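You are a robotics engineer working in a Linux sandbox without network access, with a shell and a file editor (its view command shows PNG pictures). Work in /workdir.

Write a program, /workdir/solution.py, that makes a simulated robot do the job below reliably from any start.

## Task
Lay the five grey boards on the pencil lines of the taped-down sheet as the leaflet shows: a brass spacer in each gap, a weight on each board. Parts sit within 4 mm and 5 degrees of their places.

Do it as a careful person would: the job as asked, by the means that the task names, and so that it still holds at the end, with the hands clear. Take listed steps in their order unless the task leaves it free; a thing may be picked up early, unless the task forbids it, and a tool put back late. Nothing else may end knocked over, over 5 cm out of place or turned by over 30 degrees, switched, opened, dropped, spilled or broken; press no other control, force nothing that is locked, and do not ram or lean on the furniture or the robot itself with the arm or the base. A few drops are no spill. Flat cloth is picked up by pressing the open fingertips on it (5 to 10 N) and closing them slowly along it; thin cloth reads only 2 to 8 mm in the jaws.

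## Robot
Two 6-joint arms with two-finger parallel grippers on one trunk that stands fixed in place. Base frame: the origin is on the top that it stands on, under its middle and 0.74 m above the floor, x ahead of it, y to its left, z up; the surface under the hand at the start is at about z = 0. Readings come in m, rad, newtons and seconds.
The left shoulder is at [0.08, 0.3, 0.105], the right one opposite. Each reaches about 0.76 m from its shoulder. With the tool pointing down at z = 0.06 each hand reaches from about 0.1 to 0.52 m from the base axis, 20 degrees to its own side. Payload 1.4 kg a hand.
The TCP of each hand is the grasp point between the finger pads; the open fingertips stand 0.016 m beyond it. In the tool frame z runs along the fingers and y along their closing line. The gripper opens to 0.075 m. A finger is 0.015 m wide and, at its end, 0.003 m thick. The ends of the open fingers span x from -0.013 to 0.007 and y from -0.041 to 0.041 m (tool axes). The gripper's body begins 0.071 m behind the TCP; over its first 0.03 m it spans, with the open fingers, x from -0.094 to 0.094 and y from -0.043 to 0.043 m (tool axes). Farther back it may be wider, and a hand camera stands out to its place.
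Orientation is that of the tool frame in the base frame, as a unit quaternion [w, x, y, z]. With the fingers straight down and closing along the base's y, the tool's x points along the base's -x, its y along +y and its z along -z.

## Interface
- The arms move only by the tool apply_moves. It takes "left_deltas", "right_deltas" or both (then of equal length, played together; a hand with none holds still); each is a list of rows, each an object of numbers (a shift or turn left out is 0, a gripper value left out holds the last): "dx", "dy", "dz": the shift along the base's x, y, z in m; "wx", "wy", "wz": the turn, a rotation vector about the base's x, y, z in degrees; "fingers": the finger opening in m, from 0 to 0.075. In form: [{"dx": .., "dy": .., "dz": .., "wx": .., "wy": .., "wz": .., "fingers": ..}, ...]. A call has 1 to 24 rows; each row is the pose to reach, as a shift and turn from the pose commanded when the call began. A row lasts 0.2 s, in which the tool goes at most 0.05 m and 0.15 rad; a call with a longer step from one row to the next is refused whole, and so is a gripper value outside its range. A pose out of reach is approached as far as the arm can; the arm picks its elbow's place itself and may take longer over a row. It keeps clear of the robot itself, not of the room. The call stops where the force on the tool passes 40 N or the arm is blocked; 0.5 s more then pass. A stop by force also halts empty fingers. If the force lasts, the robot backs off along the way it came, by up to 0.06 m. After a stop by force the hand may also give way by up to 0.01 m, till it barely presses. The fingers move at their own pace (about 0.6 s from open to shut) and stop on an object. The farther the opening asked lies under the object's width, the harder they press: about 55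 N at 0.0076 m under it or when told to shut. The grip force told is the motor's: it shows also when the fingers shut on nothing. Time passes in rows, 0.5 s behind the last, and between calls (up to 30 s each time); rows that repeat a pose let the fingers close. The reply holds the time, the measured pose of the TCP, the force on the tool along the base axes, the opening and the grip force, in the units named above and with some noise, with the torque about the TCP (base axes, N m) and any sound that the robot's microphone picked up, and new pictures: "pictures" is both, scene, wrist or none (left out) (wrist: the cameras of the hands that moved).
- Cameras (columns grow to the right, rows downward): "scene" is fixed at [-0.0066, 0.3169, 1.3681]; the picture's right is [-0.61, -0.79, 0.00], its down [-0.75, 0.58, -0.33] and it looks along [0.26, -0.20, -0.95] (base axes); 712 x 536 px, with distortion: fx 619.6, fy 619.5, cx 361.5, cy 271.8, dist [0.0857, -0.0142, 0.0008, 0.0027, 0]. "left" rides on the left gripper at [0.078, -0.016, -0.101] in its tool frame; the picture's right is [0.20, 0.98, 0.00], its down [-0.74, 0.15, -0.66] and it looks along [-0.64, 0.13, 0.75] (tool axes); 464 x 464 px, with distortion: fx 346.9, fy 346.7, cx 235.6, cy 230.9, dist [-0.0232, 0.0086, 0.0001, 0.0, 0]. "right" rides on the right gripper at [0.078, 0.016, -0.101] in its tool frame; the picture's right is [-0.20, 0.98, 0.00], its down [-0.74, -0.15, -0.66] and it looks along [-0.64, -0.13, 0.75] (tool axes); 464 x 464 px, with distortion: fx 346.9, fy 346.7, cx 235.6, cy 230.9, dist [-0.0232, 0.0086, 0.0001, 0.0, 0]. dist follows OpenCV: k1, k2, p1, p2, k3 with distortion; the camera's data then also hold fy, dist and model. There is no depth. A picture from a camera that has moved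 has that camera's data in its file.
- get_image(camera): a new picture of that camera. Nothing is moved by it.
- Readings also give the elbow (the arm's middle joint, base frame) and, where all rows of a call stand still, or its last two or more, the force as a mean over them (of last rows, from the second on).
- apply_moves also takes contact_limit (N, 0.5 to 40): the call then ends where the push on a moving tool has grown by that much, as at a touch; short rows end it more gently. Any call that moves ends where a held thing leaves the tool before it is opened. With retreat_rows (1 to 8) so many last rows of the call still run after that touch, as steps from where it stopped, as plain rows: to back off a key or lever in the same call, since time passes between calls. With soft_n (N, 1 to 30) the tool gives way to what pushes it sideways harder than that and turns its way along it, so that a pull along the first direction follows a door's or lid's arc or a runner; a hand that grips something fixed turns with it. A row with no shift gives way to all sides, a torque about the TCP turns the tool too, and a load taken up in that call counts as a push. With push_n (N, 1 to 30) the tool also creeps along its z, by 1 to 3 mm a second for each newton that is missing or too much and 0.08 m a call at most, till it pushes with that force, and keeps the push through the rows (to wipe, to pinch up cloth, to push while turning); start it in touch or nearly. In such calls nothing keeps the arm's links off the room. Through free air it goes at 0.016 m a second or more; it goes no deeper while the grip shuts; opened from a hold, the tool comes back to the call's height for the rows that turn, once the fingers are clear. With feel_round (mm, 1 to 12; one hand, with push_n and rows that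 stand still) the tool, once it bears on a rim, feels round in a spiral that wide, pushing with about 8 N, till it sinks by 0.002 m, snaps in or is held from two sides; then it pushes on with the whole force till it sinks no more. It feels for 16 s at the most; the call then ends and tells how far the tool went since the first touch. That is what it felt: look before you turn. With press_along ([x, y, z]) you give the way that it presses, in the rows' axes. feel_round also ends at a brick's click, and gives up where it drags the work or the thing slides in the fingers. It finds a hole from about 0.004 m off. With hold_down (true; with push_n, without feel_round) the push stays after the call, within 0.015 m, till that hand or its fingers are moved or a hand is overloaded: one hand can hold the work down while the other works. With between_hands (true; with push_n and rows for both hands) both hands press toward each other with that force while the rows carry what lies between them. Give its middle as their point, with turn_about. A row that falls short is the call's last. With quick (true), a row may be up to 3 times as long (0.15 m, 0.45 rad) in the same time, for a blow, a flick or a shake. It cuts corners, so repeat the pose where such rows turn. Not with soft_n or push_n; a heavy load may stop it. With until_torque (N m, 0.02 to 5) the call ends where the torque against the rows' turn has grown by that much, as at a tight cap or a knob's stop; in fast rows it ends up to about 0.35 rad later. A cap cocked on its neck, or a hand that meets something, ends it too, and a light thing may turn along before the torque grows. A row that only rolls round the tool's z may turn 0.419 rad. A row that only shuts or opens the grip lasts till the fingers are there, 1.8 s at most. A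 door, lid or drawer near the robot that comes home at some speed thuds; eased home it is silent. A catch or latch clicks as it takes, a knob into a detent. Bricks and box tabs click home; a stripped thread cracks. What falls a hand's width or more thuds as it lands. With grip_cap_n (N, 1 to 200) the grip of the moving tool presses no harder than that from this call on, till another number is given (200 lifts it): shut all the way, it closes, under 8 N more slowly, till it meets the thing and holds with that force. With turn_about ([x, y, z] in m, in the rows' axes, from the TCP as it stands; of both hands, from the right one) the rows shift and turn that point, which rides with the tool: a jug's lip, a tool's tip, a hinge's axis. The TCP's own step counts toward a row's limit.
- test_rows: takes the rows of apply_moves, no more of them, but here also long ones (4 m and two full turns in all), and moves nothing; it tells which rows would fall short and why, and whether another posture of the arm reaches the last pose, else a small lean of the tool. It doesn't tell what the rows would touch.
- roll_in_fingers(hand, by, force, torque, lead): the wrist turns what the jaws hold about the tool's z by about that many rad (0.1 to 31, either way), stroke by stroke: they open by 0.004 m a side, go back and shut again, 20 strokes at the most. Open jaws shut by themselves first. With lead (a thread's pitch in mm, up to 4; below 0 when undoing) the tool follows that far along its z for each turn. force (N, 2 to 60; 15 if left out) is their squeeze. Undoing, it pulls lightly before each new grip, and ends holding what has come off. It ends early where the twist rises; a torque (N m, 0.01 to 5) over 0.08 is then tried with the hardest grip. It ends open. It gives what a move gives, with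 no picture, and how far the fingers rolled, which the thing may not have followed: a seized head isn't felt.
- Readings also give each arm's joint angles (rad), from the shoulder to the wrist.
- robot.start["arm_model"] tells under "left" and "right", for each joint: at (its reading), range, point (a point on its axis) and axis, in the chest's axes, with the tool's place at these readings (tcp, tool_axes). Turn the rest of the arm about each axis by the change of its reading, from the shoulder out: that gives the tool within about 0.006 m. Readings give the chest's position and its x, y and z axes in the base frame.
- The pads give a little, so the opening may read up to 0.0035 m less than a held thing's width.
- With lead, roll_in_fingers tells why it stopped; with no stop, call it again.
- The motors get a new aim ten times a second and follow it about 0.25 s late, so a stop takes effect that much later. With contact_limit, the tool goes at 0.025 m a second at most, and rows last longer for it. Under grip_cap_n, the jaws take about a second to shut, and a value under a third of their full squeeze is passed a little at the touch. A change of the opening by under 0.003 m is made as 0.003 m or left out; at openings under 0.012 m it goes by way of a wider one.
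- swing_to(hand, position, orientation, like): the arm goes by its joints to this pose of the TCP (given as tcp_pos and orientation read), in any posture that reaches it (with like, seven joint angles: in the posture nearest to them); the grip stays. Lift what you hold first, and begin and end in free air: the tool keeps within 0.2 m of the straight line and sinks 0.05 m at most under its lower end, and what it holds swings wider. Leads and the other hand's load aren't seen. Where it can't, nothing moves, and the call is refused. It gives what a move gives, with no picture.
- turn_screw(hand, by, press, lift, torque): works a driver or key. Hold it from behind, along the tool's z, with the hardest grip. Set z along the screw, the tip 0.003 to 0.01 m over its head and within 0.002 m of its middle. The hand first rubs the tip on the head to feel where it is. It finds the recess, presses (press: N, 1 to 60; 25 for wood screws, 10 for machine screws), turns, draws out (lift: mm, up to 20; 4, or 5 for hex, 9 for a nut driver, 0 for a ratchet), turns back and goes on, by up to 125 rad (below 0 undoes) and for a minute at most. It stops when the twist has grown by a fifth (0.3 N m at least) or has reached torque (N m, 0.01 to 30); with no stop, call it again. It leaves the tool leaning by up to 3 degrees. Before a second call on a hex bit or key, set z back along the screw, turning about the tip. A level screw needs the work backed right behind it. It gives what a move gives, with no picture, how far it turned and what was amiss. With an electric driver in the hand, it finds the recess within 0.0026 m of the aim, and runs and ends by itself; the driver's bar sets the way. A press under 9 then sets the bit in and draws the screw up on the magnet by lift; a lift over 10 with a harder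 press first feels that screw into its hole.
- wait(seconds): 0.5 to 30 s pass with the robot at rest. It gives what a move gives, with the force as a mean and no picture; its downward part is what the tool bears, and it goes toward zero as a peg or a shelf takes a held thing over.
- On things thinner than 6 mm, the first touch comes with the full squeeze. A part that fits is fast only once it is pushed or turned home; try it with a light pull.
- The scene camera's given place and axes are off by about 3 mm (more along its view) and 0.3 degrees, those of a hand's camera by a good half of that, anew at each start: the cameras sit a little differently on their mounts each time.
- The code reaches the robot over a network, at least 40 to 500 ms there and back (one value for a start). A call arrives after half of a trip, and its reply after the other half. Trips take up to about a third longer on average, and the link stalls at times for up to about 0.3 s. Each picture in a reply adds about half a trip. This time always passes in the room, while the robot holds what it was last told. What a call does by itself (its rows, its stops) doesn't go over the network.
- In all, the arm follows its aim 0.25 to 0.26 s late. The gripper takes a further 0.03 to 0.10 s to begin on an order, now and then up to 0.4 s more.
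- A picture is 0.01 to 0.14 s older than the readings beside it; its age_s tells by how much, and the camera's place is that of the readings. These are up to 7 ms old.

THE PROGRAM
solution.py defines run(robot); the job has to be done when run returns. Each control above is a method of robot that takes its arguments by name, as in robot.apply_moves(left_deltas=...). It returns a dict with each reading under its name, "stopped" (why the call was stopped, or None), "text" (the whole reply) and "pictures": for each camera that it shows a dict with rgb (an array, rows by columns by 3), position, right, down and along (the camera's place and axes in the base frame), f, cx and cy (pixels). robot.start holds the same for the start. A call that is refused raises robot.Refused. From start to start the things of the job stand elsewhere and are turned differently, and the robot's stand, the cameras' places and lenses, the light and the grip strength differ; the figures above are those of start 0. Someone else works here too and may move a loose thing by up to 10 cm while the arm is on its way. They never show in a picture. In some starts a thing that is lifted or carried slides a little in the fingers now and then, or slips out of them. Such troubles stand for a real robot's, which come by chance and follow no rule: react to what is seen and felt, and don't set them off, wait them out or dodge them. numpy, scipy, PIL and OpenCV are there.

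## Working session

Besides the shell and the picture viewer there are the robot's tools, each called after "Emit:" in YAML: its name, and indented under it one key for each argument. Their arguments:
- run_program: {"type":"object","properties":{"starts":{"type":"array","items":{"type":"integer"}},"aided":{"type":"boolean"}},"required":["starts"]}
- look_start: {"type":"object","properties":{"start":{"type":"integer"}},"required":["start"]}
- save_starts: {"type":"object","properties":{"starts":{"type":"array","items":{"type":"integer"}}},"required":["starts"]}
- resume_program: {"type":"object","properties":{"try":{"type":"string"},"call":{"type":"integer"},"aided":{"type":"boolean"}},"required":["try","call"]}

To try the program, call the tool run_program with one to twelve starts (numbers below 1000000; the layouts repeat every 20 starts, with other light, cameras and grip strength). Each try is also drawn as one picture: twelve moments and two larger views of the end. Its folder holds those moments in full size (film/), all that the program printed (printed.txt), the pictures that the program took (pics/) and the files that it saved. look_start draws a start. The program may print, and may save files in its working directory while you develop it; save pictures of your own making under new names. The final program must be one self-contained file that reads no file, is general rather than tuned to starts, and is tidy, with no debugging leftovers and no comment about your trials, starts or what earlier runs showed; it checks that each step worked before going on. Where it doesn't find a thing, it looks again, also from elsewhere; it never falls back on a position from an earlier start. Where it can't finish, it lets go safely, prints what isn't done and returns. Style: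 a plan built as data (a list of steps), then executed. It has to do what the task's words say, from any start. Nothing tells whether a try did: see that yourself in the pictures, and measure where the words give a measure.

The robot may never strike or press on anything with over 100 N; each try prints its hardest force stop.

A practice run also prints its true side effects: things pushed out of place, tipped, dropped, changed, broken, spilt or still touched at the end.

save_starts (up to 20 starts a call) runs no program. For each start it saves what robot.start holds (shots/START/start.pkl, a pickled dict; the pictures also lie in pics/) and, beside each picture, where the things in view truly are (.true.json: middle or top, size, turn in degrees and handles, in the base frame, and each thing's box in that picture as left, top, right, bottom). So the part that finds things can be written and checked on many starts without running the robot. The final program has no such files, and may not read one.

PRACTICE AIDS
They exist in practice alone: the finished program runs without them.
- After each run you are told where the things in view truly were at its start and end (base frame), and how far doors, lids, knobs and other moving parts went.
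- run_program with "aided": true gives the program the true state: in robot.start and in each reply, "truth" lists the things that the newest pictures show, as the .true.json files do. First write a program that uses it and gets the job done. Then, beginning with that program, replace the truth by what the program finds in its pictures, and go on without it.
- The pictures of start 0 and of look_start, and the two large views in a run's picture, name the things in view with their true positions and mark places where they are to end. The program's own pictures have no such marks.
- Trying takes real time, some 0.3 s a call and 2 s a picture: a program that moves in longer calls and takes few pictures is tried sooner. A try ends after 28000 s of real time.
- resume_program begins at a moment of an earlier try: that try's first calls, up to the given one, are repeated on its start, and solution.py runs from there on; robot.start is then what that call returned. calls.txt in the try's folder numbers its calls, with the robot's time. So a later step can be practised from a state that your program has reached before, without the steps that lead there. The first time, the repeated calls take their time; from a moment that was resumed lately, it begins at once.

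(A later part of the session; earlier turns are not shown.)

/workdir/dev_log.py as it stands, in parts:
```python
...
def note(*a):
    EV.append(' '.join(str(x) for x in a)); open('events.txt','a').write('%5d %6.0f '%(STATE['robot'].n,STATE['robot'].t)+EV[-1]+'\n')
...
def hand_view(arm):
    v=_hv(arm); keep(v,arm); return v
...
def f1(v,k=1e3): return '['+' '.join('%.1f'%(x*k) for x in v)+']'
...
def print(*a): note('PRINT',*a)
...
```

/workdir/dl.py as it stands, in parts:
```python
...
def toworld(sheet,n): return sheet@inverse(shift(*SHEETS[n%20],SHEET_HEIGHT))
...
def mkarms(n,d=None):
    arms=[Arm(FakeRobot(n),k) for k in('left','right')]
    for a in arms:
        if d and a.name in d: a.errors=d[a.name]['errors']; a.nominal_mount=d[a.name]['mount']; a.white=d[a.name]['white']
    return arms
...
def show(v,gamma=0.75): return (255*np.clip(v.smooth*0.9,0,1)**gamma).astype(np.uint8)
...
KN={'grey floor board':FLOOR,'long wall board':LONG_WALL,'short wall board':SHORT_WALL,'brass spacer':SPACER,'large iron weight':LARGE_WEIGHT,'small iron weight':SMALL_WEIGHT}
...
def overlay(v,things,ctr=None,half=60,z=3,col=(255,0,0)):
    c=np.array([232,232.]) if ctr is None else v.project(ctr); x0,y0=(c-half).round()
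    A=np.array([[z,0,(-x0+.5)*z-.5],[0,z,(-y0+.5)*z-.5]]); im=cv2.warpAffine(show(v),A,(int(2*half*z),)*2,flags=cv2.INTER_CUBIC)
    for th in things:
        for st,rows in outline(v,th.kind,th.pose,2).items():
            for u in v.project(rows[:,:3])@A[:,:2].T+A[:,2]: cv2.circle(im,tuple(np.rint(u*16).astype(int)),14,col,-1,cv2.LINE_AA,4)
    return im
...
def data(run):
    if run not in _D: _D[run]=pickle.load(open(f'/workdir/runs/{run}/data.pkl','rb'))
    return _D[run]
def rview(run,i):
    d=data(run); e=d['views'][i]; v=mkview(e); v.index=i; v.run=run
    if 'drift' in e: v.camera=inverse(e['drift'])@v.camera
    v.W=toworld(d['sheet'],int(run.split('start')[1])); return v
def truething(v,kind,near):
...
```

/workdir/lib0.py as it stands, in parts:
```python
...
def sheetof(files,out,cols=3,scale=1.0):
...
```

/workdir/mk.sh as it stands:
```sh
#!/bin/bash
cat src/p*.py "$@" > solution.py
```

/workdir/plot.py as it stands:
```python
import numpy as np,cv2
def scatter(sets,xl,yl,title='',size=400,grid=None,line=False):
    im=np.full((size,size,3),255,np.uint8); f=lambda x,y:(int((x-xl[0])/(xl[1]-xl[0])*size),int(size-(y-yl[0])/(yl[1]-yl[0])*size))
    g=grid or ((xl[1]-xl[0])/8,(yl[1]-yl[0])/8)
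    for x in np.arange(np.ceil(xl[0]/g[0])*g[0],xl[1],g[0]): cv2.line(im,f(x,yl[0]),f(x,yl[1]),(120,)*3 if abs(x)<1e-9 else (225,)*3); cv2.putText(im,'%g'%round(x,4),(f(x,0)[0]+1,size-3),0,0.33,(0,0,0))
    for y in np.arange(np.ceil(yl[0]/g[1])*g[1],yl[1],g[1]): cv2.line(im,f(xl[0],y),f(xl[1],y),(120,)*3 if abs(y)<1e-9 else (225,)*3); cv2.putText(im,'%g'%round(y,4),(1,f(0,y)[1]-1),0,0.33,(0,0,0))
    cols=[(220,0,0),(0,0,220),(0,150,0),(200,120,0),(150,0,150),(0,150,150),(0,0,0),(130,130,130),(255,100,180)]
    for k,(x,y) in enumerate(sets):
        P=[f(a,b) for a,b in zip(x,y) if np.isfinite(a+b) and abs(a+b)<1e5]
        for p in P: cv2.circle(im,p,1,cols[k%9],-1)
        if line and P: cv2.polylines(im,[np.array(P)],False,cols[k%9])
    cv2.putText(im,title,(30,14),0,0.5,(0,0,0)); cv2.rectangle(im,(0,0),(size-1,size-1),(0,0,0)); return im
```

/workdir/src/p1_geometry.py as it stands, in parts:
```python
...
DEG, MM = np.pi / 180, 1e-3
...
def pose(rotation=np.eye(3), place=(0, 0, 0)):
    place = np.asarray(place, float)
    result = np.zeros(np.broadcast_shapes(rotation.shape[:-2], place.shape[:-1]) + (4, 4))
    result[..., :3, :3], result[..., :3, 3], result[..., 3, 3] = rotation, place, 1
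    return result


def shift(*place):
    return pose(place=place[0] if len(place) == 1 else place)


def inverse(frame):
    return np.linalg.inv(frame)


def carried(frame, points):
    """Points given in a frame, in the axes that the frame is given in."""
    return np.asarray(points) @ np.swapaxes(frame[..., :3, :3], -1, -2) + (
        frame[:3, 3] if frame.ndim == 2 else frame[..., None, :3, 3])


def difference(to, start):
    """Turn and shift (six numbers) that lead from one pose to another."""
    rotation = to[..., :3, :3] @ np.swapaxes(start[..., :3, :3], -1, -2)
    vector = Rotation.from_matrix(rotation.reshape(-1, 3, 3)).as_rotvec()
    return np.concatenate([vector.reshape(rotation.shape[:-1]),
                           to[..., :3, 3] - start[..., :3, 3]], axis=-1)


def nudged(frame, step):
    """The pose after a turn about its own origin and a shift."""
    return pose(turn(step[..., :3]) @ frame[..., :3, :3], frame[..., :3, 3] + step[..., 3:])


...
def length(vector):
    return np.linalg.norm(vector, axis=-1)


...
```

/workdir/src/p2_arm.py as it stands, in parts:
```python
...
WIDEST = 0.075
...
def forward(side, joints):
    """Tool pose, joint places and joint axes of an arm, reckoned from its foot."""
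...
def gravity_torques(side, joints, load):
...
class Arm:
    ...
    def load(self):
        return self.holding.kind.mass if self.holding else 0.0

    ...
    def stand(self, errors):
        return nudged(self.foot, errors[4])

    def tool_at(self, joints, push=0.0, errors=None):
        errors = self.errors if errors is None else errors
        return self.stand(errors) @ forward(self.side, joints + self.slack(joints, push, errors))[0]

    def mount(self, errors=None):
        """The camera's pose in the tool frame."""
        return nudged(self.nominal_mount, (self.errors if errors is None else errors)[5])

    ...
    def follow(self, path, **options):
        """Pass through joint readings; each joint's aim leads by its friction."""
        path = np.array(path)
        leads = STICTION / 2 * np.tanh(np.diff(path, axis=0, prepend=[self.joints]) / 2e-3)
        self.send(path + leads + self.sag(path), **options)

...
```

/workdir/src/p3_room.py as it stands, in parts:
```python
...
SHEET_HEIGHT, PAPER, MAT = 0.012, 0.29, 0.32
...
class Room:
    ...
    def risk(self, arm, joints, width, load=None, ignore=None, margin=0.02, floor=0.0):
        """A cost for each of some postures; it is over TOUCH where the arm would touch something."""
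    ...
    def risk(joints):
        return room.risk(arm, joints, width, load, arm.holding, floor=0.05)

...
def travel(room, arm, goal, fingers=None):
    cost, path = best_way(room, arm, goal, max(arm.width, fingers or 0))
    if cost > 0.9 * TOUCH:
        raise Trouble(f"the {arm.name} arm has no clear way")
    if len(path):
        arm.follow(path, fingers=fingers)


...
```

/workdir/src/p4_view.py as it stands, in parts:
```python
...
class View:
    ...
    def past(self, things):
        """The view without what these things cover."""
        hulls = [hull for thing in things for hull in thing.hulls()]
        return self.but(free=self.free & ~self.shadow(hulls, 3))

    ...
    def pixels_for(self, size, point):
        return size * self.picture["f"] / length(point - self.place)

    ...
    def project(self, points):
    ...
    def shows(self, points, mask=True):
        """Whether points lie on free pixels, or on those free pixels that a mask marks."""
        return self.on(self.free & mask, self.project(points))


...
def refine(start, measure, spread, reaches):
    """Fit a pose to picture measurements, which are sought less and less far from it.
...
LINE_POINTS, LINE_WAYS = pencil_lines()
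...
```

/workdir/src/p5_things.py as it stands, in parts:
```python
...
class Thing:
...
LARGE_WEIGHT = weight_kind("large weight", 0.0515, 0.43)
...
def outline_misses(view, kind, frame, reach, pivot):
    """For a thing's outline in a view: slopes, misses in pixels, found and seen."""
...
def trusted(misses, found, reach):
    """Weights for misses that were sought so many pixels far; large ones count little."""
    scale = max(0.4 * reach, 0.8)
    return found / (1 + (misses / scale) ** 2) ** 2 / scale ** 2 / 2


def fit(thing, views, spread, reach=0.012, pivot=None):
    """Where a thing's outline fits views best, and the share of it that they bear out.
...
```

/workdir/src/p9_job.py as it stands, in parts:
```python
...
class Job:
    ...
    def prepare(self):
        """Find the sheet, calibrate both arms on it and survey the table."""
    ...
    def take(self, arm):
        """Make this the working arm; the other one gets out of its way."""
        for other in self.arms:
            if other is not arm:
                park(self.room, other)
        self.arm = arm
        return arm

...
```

Emit:
resume_program:
  try: "013_start10"
  call: 103
  aided: true

```text
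start 10: the program ran to its end; ended at 288 s after 39 calls; force stops 0; side effects: none; picture: runs/014_start10/film.png
truly, at the start (base frame, m): grey floor board middle [0.515, -0.35, 0.061], turned 0.0 degrees; long wall board middle [0.472, 0.34, 0.021], turned -88.0 degrees; long wall board middle [0.47, 0.248, 0.021], turned -96.0 degrees; short wall board middle [0.326, 0.336, 0.021], turned -85.0 degrees; short wall board middle [0.322, 0.248, 0.021], turned -80.0 degrees; brass spacer middle [0.336, -0.166, 0.009], turned 104.0 degrees; brass spacer middle [0.169, -0.114, 0.012], turned 42.0 degrees; brass spacer middle [0.391, -0.428, 0.012], turned -71.0 degrees; brass spacer middle [0.189, -0.375, 0.012], turned -126.0 degrees; large iron weight middle [0.586, -0.241, 0.022], turned 57.0 degrees; small iron weight middle [0.683, -0.296, 0.022], turned -47.0 degrees; small iron weight middle [0.555, -0.43, 0.022], turned 170.0 degrees; small iron weight middle [0.463, -0.172, 0.022], turned -140.0 degrees; small iron weight middle [0.442, -0.23, 0.022], turned -124.0 degrees; six-sided bottom board middle [0.33, -0.525, 0.059], turned -180.0 degrees; pressing pad middle [0.465, -0.525, 0.015], turned -90.0 degrees
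truly, at the end (base frame, m): grey floor board middle [0.515, -0.35, 0.061], turned 0.0 degrees; long wall board middle [0.472, 0.34, 0.021], turned -88.0 degrees; long wall board middle [0.47, 0.248, 0.021], turned -96.0 degrees; short wall board middle [0.326, 0.336, 0.021], turned -85.0 degrees; short wall board middle [0.322, 0.248, 0.021], turned -80.0 degrees; brass spacer middle [0.336, -0.166, 0.009], turned 104.0 degrees; brass spacer middle [0.169, -0.114, 0.012], turned 42.0 degrees; brass spacer middle [0.391, -0.428, 0.012], turned -71.0 degrees; brass spacer middle [0.189, -0.375, 0.012], turned -126.0 degrees; large iron weight middle [0.586, -0.241, 0.022], turned 57.0 degrees; small iron weight middle [0.683, -0.296, 0.022], turned -47.0 degrees; small iron weight middle [0.555, -0.43, 0.022], turned 170.0 degrees; small iron weight middle [0.463, -0.172, 0.022], turned -140.0 degrees; small iron weight middle [0.442, -0.23, 0.022], turned -124.0 degrees; leaflet middle [0.647, 0.05, 0.133], turned -91.0 degrees; six-sided bottom board middle [0.33, -0.525, 0.059], turned -180.0 degrees
```

```bash
cd /workdir && cut -c1-200 runs/014_start10/events.txt | head -30
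```

```text
  105    242 right [70.1 39.0 70.9 80.4 115.5 -61.1] [70.0 39.1 0.0 70.9 80.4 115.5 -61.1] [-0.2 1.8 -1.1] [0.2 -0.3 0.0]
  107    244 right [67.8 48.4 54.3 82.7 116.8 -80.7] [67.8 48.4 0.0 54.2 82.8 116.9 -80.8] [-0.4 0.8 1.3] [0.1 -0.3 0.0]
  109    246 none [69.8 46.5 49.0 81.8 104.6 -73.7]
  111    247 none [55.6 47.4 44.5 75.7 97.0 -93.8]
  113    250 none [49.4 50.2 38.2 80.0 96.8 -50.1]
  115    251 none [57.7 51.1 36.9 80.5 96.8 -49.6]
  117    252 none [57.9 50.7 38.0 79.8 96.8 -50.1]
  119    254 none [57.9 51.4 35.5 81.2 96.8 -49.8]
  121    255 none [57.8 51.6 35.7 81.3 96.9 -50.1]
  126    273 left [59.3 39.7 70.3 70.3 117.9 -100.0] [59.3 39.8 0.0 70.3 70.3 117.9 -100.0] [-0.2 -0.0 -2.3] [0.4 0.1 0.1]
  128    274 none [62.2 49.0 54.8 76.2 117.8 -101.3]
  130    278 left [52.8 45.2 48.3 76.7 99.2 -22.6] [52.8 45.3 0.0 48.1 76.8 99.2 -22.6] [-0.5 -0.2 0.6] [-0.1 -0.0 -0.1]
  132    280 left [33.9 47.3 43.2 82.5 72.6 -63.3] [33.9 47.3 0.0 43.2 82.5 72.5 -63.3] [0.1 -0.3 -0.3] [0.0 0.0 -0.0]
  134    282 left [44.0 50.0 38.3 83.6 87.2 -3.0] [44.0 49.8 0.0 38.6 83.4 87.2 -3.0] [-0.1 -0.0 0.1] [-0.2 0.1 -0.1]
  136    284 left [44.0 49.8 38.3 83.6 87.1 -2.7] [44.1 49.8 0.0 38.4 83.5 87.1 -2.6] [0.2 0.0 -0.0] [-0.1 0.1 -0.0]
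  138    285 left [44.0 49.8 38.3 83.6 87.1 -2.7] [44.1 49.8 0.0 38.4 83.6 87.1 -2.6] [0.2 -0.0 -0.0] [-0.1 0.1 -0.0]
  140    286 left [44.0 49.8 38.3 83.6 87.1 -2.7] [44.1 49.8 0.0 38.4 83.6 87.1 -2.6] [0.2 0.0 -0.0] [-0.1 0.1 -0.0]
  142    287 left [44.0 49.8 38.3 83.6 87.1 -2.7] [44.1 49.8 0.0 38.4 83.6 87.1 -2.6] [0.2 -0.0 -0.0] [-0.1 0.1 -0.0]
  142    287 END 18 views
```

```bash
cd /workdir && cat > t29.py <<'E'
from dl import *
ims=[]; run=sys.argv[1]; d=data(run)
for i in map(int,sys.argv[2:]):
    v=rview(run,i); im=show(v).copy()
    for u in v.project(carried(d['sheet'],LINE_POINTS)): cv2.circle(im,tuple(np.rint(u).astype(int)),1,(255,0,0),-1)
    ims.append(cv2.resize(im,(380,380),interpolation=cv2.INTER_AREA))
sheetof(ims,'v/a.png',4)
print(d['right']['errors'][:4]/DEG,d['right']['errors'][4:]*1e3); print(np.array([s[0] for s in d['right']['sightings']])/DEG)
E
python t29.py 014_start10 1 2 3 4 5 7 8 10
```

```text
[[ 0.2  -0.08  0.13  3.43  0.96  1.5 ]
 [ 0.    0.05  0.12  0.23  0.16 -0.01]
 [ 0.    0.27  0.    0.03  0.11  0.01]
 [-0.08  0.01 -0.01 -0.01 -0.01 -0.01]] [[ -2.91 -12.93   0.    20.06  -7.08  -1.75]
 [ -1.76   0.3   -0.02   1.85   0.4   -1.07]]
[[  40.72    9.25   83.41   66.76   88.35   -2.41]
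 [  32.94  -60.74  139.95   50.07   76.15   96.26]
 [  57.06  -45.6   141.57   32.98  105.52  -94.08]
 [ -10.46  -25.69  125.06   69.05   38.54   31.11]
 [   2.94  -12.2   101.47   70.74   54.3   -99.02]
 [  85.82  -31.17  121.27   65.32  133.2   -17.33]
 [  63.27    1.67  100.19   59.6   116.89  100.66]
 [  47.06    5.28  100.32   50.8    88.35 -112.11]
 [  27.12  -14.21   92.31   75.25   70.21   93.16]
 [  71.73   22.18   77.86   73.46  127.14  -37.47]]
```

View /workdir/v/a.png

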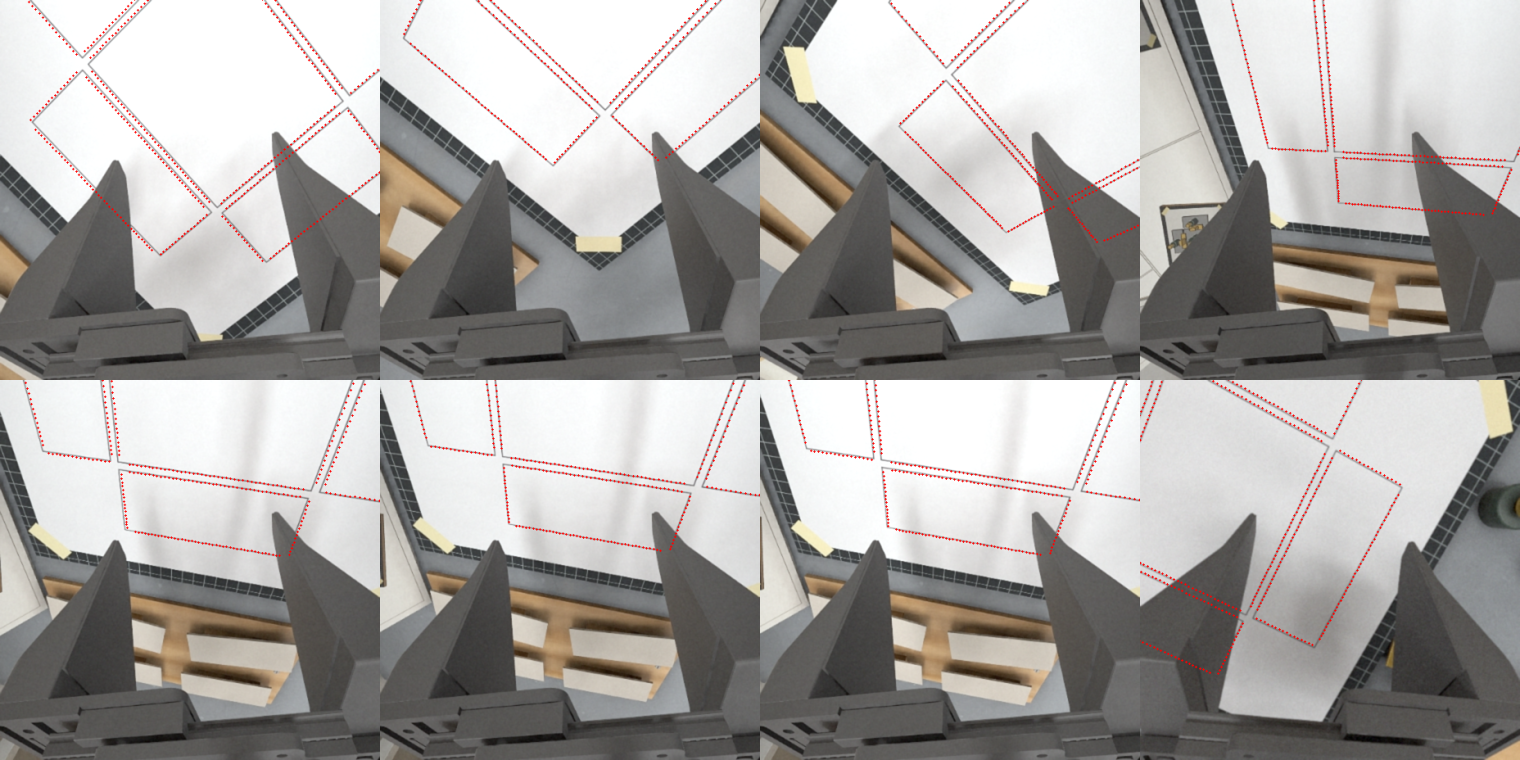

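```bash
cd /workdir && cat > dev_x.py <<'E'

def _x(robot):
    job=Job(robot); job.prepare(); room=job.room; arm=job.take(job.arms[1])
    W=room.sheet@inverse(shift(.375,.01,SHEET_HEIGHT)); th=Thing(LARGE_WEIGHT,W@shift(0.586,-0.241,0))
    A=np.array([0.1,49.2,35.1,73.8,75.5,-3.7])*DEG; B=np.array([6.2,34.,73.8,38.,88.2,-2.6])*DEG
    def look(tag):
        rr=robot.last; v=hand_view(arm); v.doubt=1e-5; f,b=fit(th,[v],[1e-4]*3+[0.02]*3,0.025)
        note(tag,f1(arm.joints,1/DEG),'%.2f'%b,f1(f[:3,3]-th.pose[:3,3]),rr['right_ft_force'],rr['right_elbow'],rr['right_joint angles'])
    travel(room,arm,A,WIDEST); look('A'); robot.wait(seconds=2); look('A2')
    for s in (0.15,0.3,0.5,0.7,1,0.7,0.5,0.3,0.15,0):
        arm.follow([A+(B-A)*s]); look(s)
_run=_x
E
./mk.sh dev_log.py dev_r.py dev_x.py
```

```text
(no output)
```

Emit:
resume_program:
  try: "013_start10"
  call: 103
  aided: true

```text
start 10: the program ran to its end; ended at 257 s after 24 calls; force stops 0; side effects: none; picture: runs/015_start10/film.png
truly, at the start (base frame, m): grey floor board middle [0.515, -0.35, 0.061], turned 0.0 degrees; long wall board middle [0.472, 0.34, 0.021], turned -88.0 degrees; long wall board middle [0.47, 0.248, 0.021], turned -96.0 degrees; short wall board middle [0.326, 0.336, 0.021], turned -85.0 degrees; short wall board middle [0.322, 0.248, 0.021], turned -80.0 degrees; brass spacer middle [0.336, -0.166, 0.009], turned 104.0 degrees; brass spacer middle [0.169, -0.114, 0.012], turned 42.0 degrees; brass spacer middle [0.391, -0.428, 0.012], turned -71.0 degrees; brass spacer middle [0.189, -0.375, 0.012], turned -126.0 degrees; large iron weight middle [0.586, -0.241, 0.022], turned 57.0 degrees; small iron weight middle [0.683, -0.296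, 0.022], turned -47.0 degrees; small iron weight middle [0.555, -0.43, 0.022], turned 170.0 degrees; small iron weight middle [0.463, -0.172, 0.022], turned -140.0 degrees; small iron weight middle [0.442, -0.23, 0.022], turned -124.0 degrees; six-sided bottom board middle [0.33, -0.525, 0.059], turned -180.0 degrees; pressing pad middle [0.465, -0.525, 0.015], turned -90.0 degrees
truly, at the end (base frame, m): grey floor board middle [0.515, -0.35, 0.061], turned 0.0 degrees; long wall board middle [0.472, 0.34, 0.021], turned -88.0 degrees; long wall board middle [0.47, 0.248, 0.021], turned -96.0 degrees; short wall board middle [0.326, 0.336, 0.021], turned -85.0 degrees; short wall board middle [0.322, 0.248, 0.021], turned -80.0 degrees; brass spacer middle [0.336, -0.166, 0.009], turned 104.0 degrees; brass spacer middle [0.169, -0.114, 0.012], turned 42.0 degrees; brass spacer middle [0.391, -0.428, 0.012], turned -71.0 degrees; brass spacer middle [0.189, -0.375, 0.012], turned -126.0 degrees; large iron weight middle [0.586, -0.241, 0.022], turned 57.0 degrees; small iron weight middle [0.683, -0.296, 0.022], turned -47.0 degrees; small iron weight middle [0.555, -0.43, 0.022], turned 170.0 degrees; small iron weight middle [0.463, -0.172, 0.022], turned -140.0 degrees; small iron weight middle [0.442, -0.23, 0.022], turned -124.0 degrees; pressing pad middle [0.465, -0.525, 0.015], turned -90.0 degrees; leaflet middle [0.647, 0.05, 0.133], turned -91.0 degrees
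```

```bash
cd /workdir && cut -c1-220 runs/015_start10/events.txt | head -30
```

```text
  105    242 A [0.3 48.6 36.2 73.5 75.4 -3.7] 0.83 [8.4 0.3 1.4] [-6.1, -0.7, -2.3] [0.2778, -0.299, 0.2801] [0.005, 0.848, 0.0, 0.63, 1.283, 1.316, -0.065]
  107    245 A2 [0.3 48.6 36.2 73.5 75.4 -3.7] 0.83 [8.4 0.2 1.4] [-2.9, 0.2, -1.4] [0.278, -0.2999, 0.28] [0.002, 0.848, 0.0, 0.628, 1.283, 1.316, -0.066]
  109    247 0.15 [0.8 46.9 41.7 68.2 77.4 -3.3] 0.84 [6.1 -0.8 1.2] [-2.6, -0.5, -0.9] [0.2721, -0.2968, 0.286] [0.014, 0.817, 0.0, 0.733, 1.189, 1.351, -0.058]
  111    248 0.3 [1.9 45.1 46.2 63.6 79.1 -3.3] 0.83 [4.1 -0.1 0.9] [3.6, 0.1, 0.8] [0.2659, -0.2932, 0.292] [0.033, 0.784, 0.0, 0.813, 1.105, 1.381, -0.059]
  113    249 0.5 [3.0 41.4 55.1 55.6 81.7 -2.8] 0.82 [0.2 0.0 -0.3] [3.8, 0.0, 1.4] [0.2541, -0.29, 0.303] [0.052, 0.723, 0.0, 0.962, 0.97, 1.426, -0.049]
  115    250 0.7 [4.3 38.7 62.2 49.0 84.3 -2.9] 0.84 [0.1 -1.2 -0.6] [4.9, 0.8, 0.9] [0.244, -0.2861, 0.3109] [0.075, 0.675, 0.0, 1.086, 0.855, 1.473, -0.049]
  117    251 1 [6.2 34.3 74.0 37.8 88.0 -2.4] 0.86 [0.0 0.1 -1.7] [3.0, 0.0, 1.0] [0.2278, -0.282, 0.323] [0.108, 0.6, 0.0, 1.29, 0.661, 1.534, -0.042]
  119    252 0.7 [4.8 38.2 62.6 48.1 84.9 -2.7] 0.85 [0.9 -0.5 -1.6] [-4.8, 0.0, -1.4] [0.2431, -0.285, 0.312] [0.084, 0.668, 0.0, 1.089, 0.841, 1.482, -0.047]
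  121    254 0.5 [3.4 41.7 54.6 55.6 82.1 -3.0] 0.87 [0.5 -0.8 -1.3] [-4.0, -0.2, -1.4] [0.2551, -0.2879, 0.3019] [0.059, 0.726, 0.0, 0.956, 0.969, 1.431, -0.052]
  123    255 0.3 [2.1 44.8 46.4 63.0 79.7 -3.2] 0.83 [4.2 -0.9 -0.0] [-4.2, -0.3, -2.0] [0.266, -0.2919, 0.2922] [0.037, 0.782, 0.0, 0.81, 1.1, 1.393, -0.054]
  125    256 0.15 [1.2 47.1 40.6 68.4 77.5 -3.3] 0.85 [7.2 -0.9 1.4] [-5.3, 1.1, -2.1] [0.273, -0.295, 0.2849] [0.021, 0.822, 0.0, 0.709, 1.192, 1.353, -0.059]
  127    257 0 [0.1 49.6 34.2 74.2 75.5 -3.6] 0.77 [9.4 -1.4 2.4] [-3.1, 0.3, -2.3] [0.2809, -0.2989, 0.2761] [0.003, 0.866, 0.0, 0.595, 1.295, 1.319, -0.063]
  127    257 END 12 views
```

```bash
cd /workdir && cat > t30.py <<'E'
from dl import *
def camfit(v,T):
    def measure(fr,radius):
        parts=[]
        for th in T:
            f=fr@inverse(v.camera)@th.pose; px=max(v.pixels_for(radius,th.middle),2.)
            own=v.past([o for o in T if o is not th and length(o.middle-v.place)<length(th.middle-v.place)])
            s,m,fo,_=outline_misses(own,th.kind,f,round(px),fr[:3,3]); parts.append((s,m,trusted(m,fo,px)))
        return [np.concatenate(c) for c in zip(*parts)]
    fr=refine(v.camera,measure,[0.05]*3+[0.02]*3,np.array([15,15,10,7,5,3,2,0,0,0])*MM)[0]
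    return difference(v.camera@inverse(fr)@v.camera,v.camera)
if __name__=='__main__':
  run=sys.argv[1]; ims=[]
  for i in map(int,sys.argv[2:]):
    v=rview(run,i); T=[truething(v,KN[t['name']],carried(v.W,t['centre'])) for t in v.e['truth'] if t['name'] in KN and 'spacer' not in t['name']]
    T=[t for t in T if v.shows(t.middle)]; d=camfit(v,T); print(i,[t.kind.name[:2] for t in T],(v.e['joints']/DEG).round(),d[:3]/DEG,d[3:]*1e3); ims.append(cv2.resize(overlay(v,T,None,232,1),(380,380)))
  sheetof(ims,'v/a.png',4)
E
python t30.py 015_start10 0 2 3 4 5 6 9 11
```

```text
0 ['la', 'sm'] [ 0. 49. 36. 73. 75. -4.] [ 0.1   0.45 -0.12] [-7.02 -0.16 -0.24]
2 ['la', 'sm'] [ 1. 47. 42. 68. 77. -3.] [0.14 0.32 0.01] [-5.12  0.42 -0.33]
3 ['la', 'sm'] [ 2. 45. 46. 64. 79. -3.] [ 0.22  0.21 -0.04] [-3.57 -0.34 -0.28]
4 ['la', 'sm'] [ 3. 41. 55. 56. 82. -3.] [ 0.31 -0.   -0.06] [-0.09 -0.62  0.36]
5 ['la', 'sm'] [ 4. 39. 62. 49. 84. -3.] [ 0.29 -0.   -0.01] [0.06 0.67 0.58]
6 ['la', 'sm'] [ 6. 34. 74. 38. 88. -2.] [ 0.36  0.08 -0.05] [ 0.59 -0.48  1.68]
9 ['la', 'sm'] [ 2. 45. 46. 63. 80. -3.] [-0.02  0.31 -0.08] [-3.35  1.19  0.96]
11 ['la', 'sm'] [ 0. 50. 34. 74. 75. -4.] [-0.05  0.59 -0.02] [-7.48  1.67 -0.82]
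```

View /workdir/v/a.png

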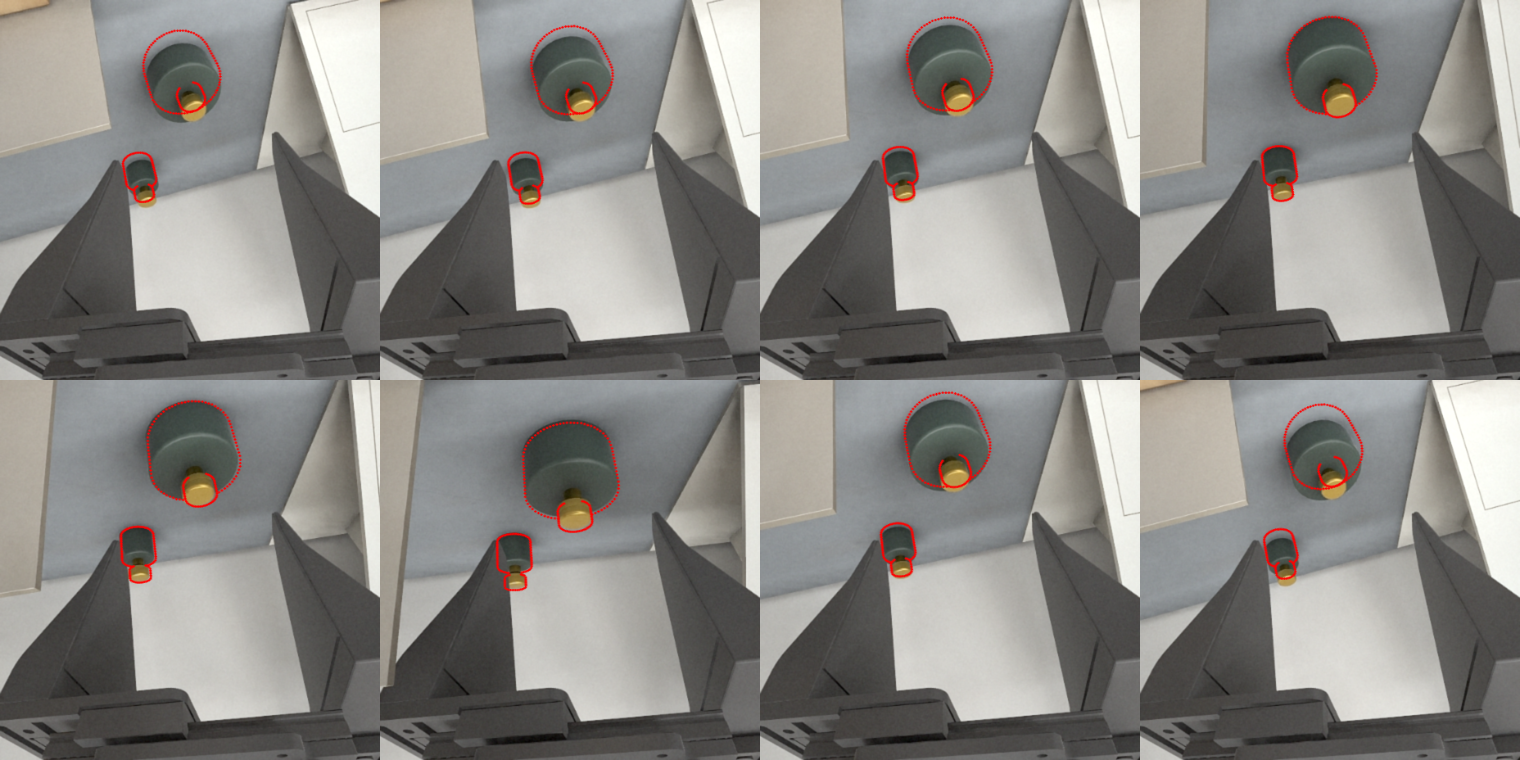

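```bash
cd /workdir && cat > t31.py <<'E'
from dl import *
from t30 import camfit
run='015_start10'; d=data(run); a=mkarms(10,d)[1]; Wi=inverse(toworld(d['sheet'],10))
print('stand in true frame',difference(Wi@a.stand(a.errors),a.foot)*([1/DEG]*3+[1e3]*3))
for i in (0,2,3,4,5,6,9,11):
    v=rview(run,i); T=[truething(v,KN[t['name']],carried(v.W,t['centre'])) for t in v.e['truth'] if t['name'] in KN and 'spacer' not in t['name']]
    T=[t for t in T if v.shows(t.middle)]; dd=camfit(v,T); tool=Wi@nudged(v.camera,dd)@inverse(a.mount()); read=a.foot@forward(-1,v.e['joints'])[0]
    print(i,read[:3,3]*1e3,'model',(Wi@v.e['tool']-read)[:3,3]*1e3,'true',(tool-read)[:3,3]*1e3,'tau',gravity_torques(-1,v.e['joints'],0))
for j,p,c in d['right']['sightings']:
    read=a.foot@forward(-1,j)[0]; print(read[:3,3]*1e3,(Wi@c@inverse(a.mount())-read)[:3,3]*1e3)
E
python t31.py
```

```text
stand in true frame [-0.17 -0.74  0.   18.06 -1.08 -1.75]
0 [ 562.9 -258.5  126.6] model [-0.16 -0.33 -8.02] true [-7.73 -0.59 -9.07] tau [ 0.   11.56  5.25  0.45  0.11 -0.02]
2 [ 568.3 -258.8  115.8] model [-0.34 -1.94 -8.37] true [-5.86 -1.33 -9.27] tau [ 0.   11.53  5.38  0.49  0.09 -0.01]
3 [ 573.3 -254.2  112. ] model [-0.49 -2.23 -9.  ] true [-4.3  -2.38 -9.65] tau [ 0.   11.45  5.49  0.54  0.08 -0.01]
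4 [ 575.8 -250.6  102.9] model [-0.73 -2.61 -9.99] true [-0.82 -3.01 -9.59] tau [ 0.   11.2   5.63  0.6   0.06 -0.01]
5 [ 576.7 -247.2   94.2] model [ -0.91  -2.97 -10.54] true [-0.85 -2.02 -9.94] tau [ 0.   10.98  5.72  0.65  0.04 -0.  ]
6 [ 574.  -240.1   78.6] model [ -1.06  -3.41 -11.57] true [ -0.54  -3.67 -10.05] tau [ 0.   10.54  5.79  0.73  0.01 -0.  ]
9 [ 574.9 -253.7  113.5] model [-0.54 -0.88 -9.32] true [-4.24  0.12 -8.96] tau [ 0.   11.43  5.5   0.55  0.07 -0.01]
11 [ 565.6 -260.   127.3] model [-0.11 -0.33 -7.87] true [-8.35  1.23 -9.8 ] tau [ 0.   11.63  5.23  0.46  0.11 -0.02]
[325.8 -67.3 173.7] [  3.51 -12.49  -7.61]
[ 180.  -124.2  200.1] [  8.51  -7.13 -16.1 ]
[ 272.2 -132.1  186.5] [ 10.48 -11.28 -17.63]
[ 235.9 -185.8  198.1] [ 5.08  1.3  -5.39]
[ 351.5 -223.2  208.2] [ -0.41  -4.16 -10.8 ]
[ 195.3 -141.7  203.6] [ 14.7  -14.28  -6.1 ]
[256.6   9.  150.5] [  9.41 -15.28 -10.7 ]
[364.4 -25.6 145.2] [  4.48 -13.64 -13.43]
[266.  -84.8 278.5] [  5.82  -7.32 -11.93]
[287.9   2.  172.7] [ 12.01 -13.89  -3.84]
```

```bash
cd /workdir && cat > t32.py <<'E'
from dl import *
seen=set(); np.set_printoptions(precision=1)
for run in sorted([r[5:] for r in glob.glob('runs/0*') if int(r[5:8])>=7 and int(r[5:8])<14],reverse=True):
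    n=int(run.split('start')[1])
    if n in seen: continue
    try: d=pickle.load(open(f'runs/{run}/data.pkl','rb')); arms=mkarms(n,d)
    except Exception as e: continue
    if d['sheet'] is None: continue
    seen.add(n); Wi=inverse(toworld(d['sheet'],n))
    for a in arms:
        a.errors=np.array(a.errors).reshape(6,6); j=a.joints; read=a.foot@forward(a.side,j)[0]
        print(n,a.name[0],'off',a.errors[0]/DEG,'stand',difference(Wi@a.stand(a.errors),a.foot)*([1/DEG]*3+[1e3]*3),'home err',(Wi@a.tool_at(j)-read)[:3,3]*1e3, 'W',(Wi@d['sheet']-d['sheet'])[:2,3]*1e3)
E
python t32.py 2>&1 | head -40
```

```text
3 l off [ 0.  -0.3  0.3 -0.2 -0.   1.2] stand [ 0.  -1.  -0.   4.5  1.2 -0.8] home err [ 0.1 -0.  -0. ] W [-2.  3.]
3 r off [-0.3  0.2 -0.4  0.1 -1.2  0.6] stand [-0.1 -0.9 -0.   1.8 -1.8 -1.2] home err [-0.   0.7  0.2] W [-2.  3.]
18 l off [-0.1  0.1  0.   3.  -0.4 -3.4] stand [ 0.2 -0.8  0.  15.3 -1.8 -3.7] home err [ 0.1  0.1 -0.3] W [-4. -4.]
18 r off [ 0.1 -0.1 -0.   1.8  0.2 -1.6] stand [-0.  -0.9  0.  10.5  0.7 -1.3] home err [-0.3 -0.5  1.2] W [-4. -4.]
10 l off [ 0.5 -0.1 -0.3 -0.8  2.  -0.1] stand [-0.2 -0.5 -0.  -2.5 -2.4 -0.1] home err [-0.1  1.2 -0.3] W [-2.  6.]
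10 r off [ 0.2 -0.1  0.1  3.4  1.   1.5] stand [-0.2 -0.7  0.  18.1 -1.1 -1.8] home err [-0.  -1.4  0.3] W [-2.  6.]
0 l off [-0.1 -0.4 -0.3  2.4  0.  -0.2] stand [ 0.1 -0.3  0.  10.7 -0.7 -3.4] home err [ 0.   0.2 -0.1] W [1. 2.]
0 r off [ 0.4  0.1 -0.   1.   0.4 -5.3] stand [-0.1 -1.1  0.   7.4  2.4 -1.6] home err [-0.1 -0.7  0.1] W [1. 2.]
6 l off [-0.3  0.4 -0.2 -0.  -0.6 -2.1] stand [ 0.1 -1.3  0.   3.2 -1.3 -2.3] home err [-0.2 -0.2 -0.8] W [ 4. -3.]
6 r off [-0.1 -0.1 -0.1  2.6  0.3  1.3] stand [-0.2 -0.5 -0.  13.4  0.6 -2.3] home err [0.1 0.4 0.3] W [ 4. -3.]
5 l off [ 0.5 -0.5 -0.2 -0.1  1.5 -1.3] stand [-0.1 -0.5 -0.   2.5 -2.  -1.2] home err [-0.1 -0.2 -1.1] W [ 1. -8.]
5 r off [-0.1 -0.  -0.1  0.4 -0.3  2.8] stand [-0.1 -0.7 -0.   3.1 -2.3 -0.5] home err [-1.   0.1  0.5] W [ 1. -8.]
1 l off [-0.3  0.8 -0.5 -1.2 -1.1 -0.2] stand [ 0.  -1.4  0.  -3.3  0.8 -0.8] home err [-0.1 -0.6 -0.5] W [-2.  9.]
1 r off [-0.3  0.  -0.5 -3.9 -0.5  4.5] stand [  0.   -0.6  -0.  -14.6  -3.5   1.9] home err [ 1.2 -0.4 -0.2] W [-2.  9.]
Traceback (most recent call last):
  File "/workdir/t32.py", line 8, in <module>
    if d['sheet'] is None: continue
       ~^^^^^^^^^
KeyError: 'sheet'
```

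```bash
cd /workdir && cat > dev_x.py <<'E'

def _x(robot):
    job=Job(robot); job.prepare(); room=job.room; STATE['tag']='sweep'
    for arm in job.arms[::-1]:
        job.take(arm)
        out=room.sheet[:3,3]-arm.foot[:3,3]; b=np.arctan2(out[1],out[0])/DEG
        for bearing,link in ([(-8,-12),(14,-12),(b,0)] if arm.side<0 else [(b,0)]):
            for q in (85,72,62,54,47,41,35,29,23,17):
                th=(q-13.8); sh=62-th/2; lk=link+(q<60)*(60-q)*0.15
                J=np.array([-arm.side*bearing,sh,q,min(lk+180-sh-q,86),90,0])*DEG
                if room.risk(arm,J[None],WIDEST,margin=0.03)[0]>60: continue
                try: travel(room,arm,J,WIDEST)
                except Trouble as t: note('PRINT',t,robot.last['text'][:400]); continue
                hand_view(arm)
_run=_x
E
./mk.sh dev_log.py dev_x.py
```

```text
(no output)
```

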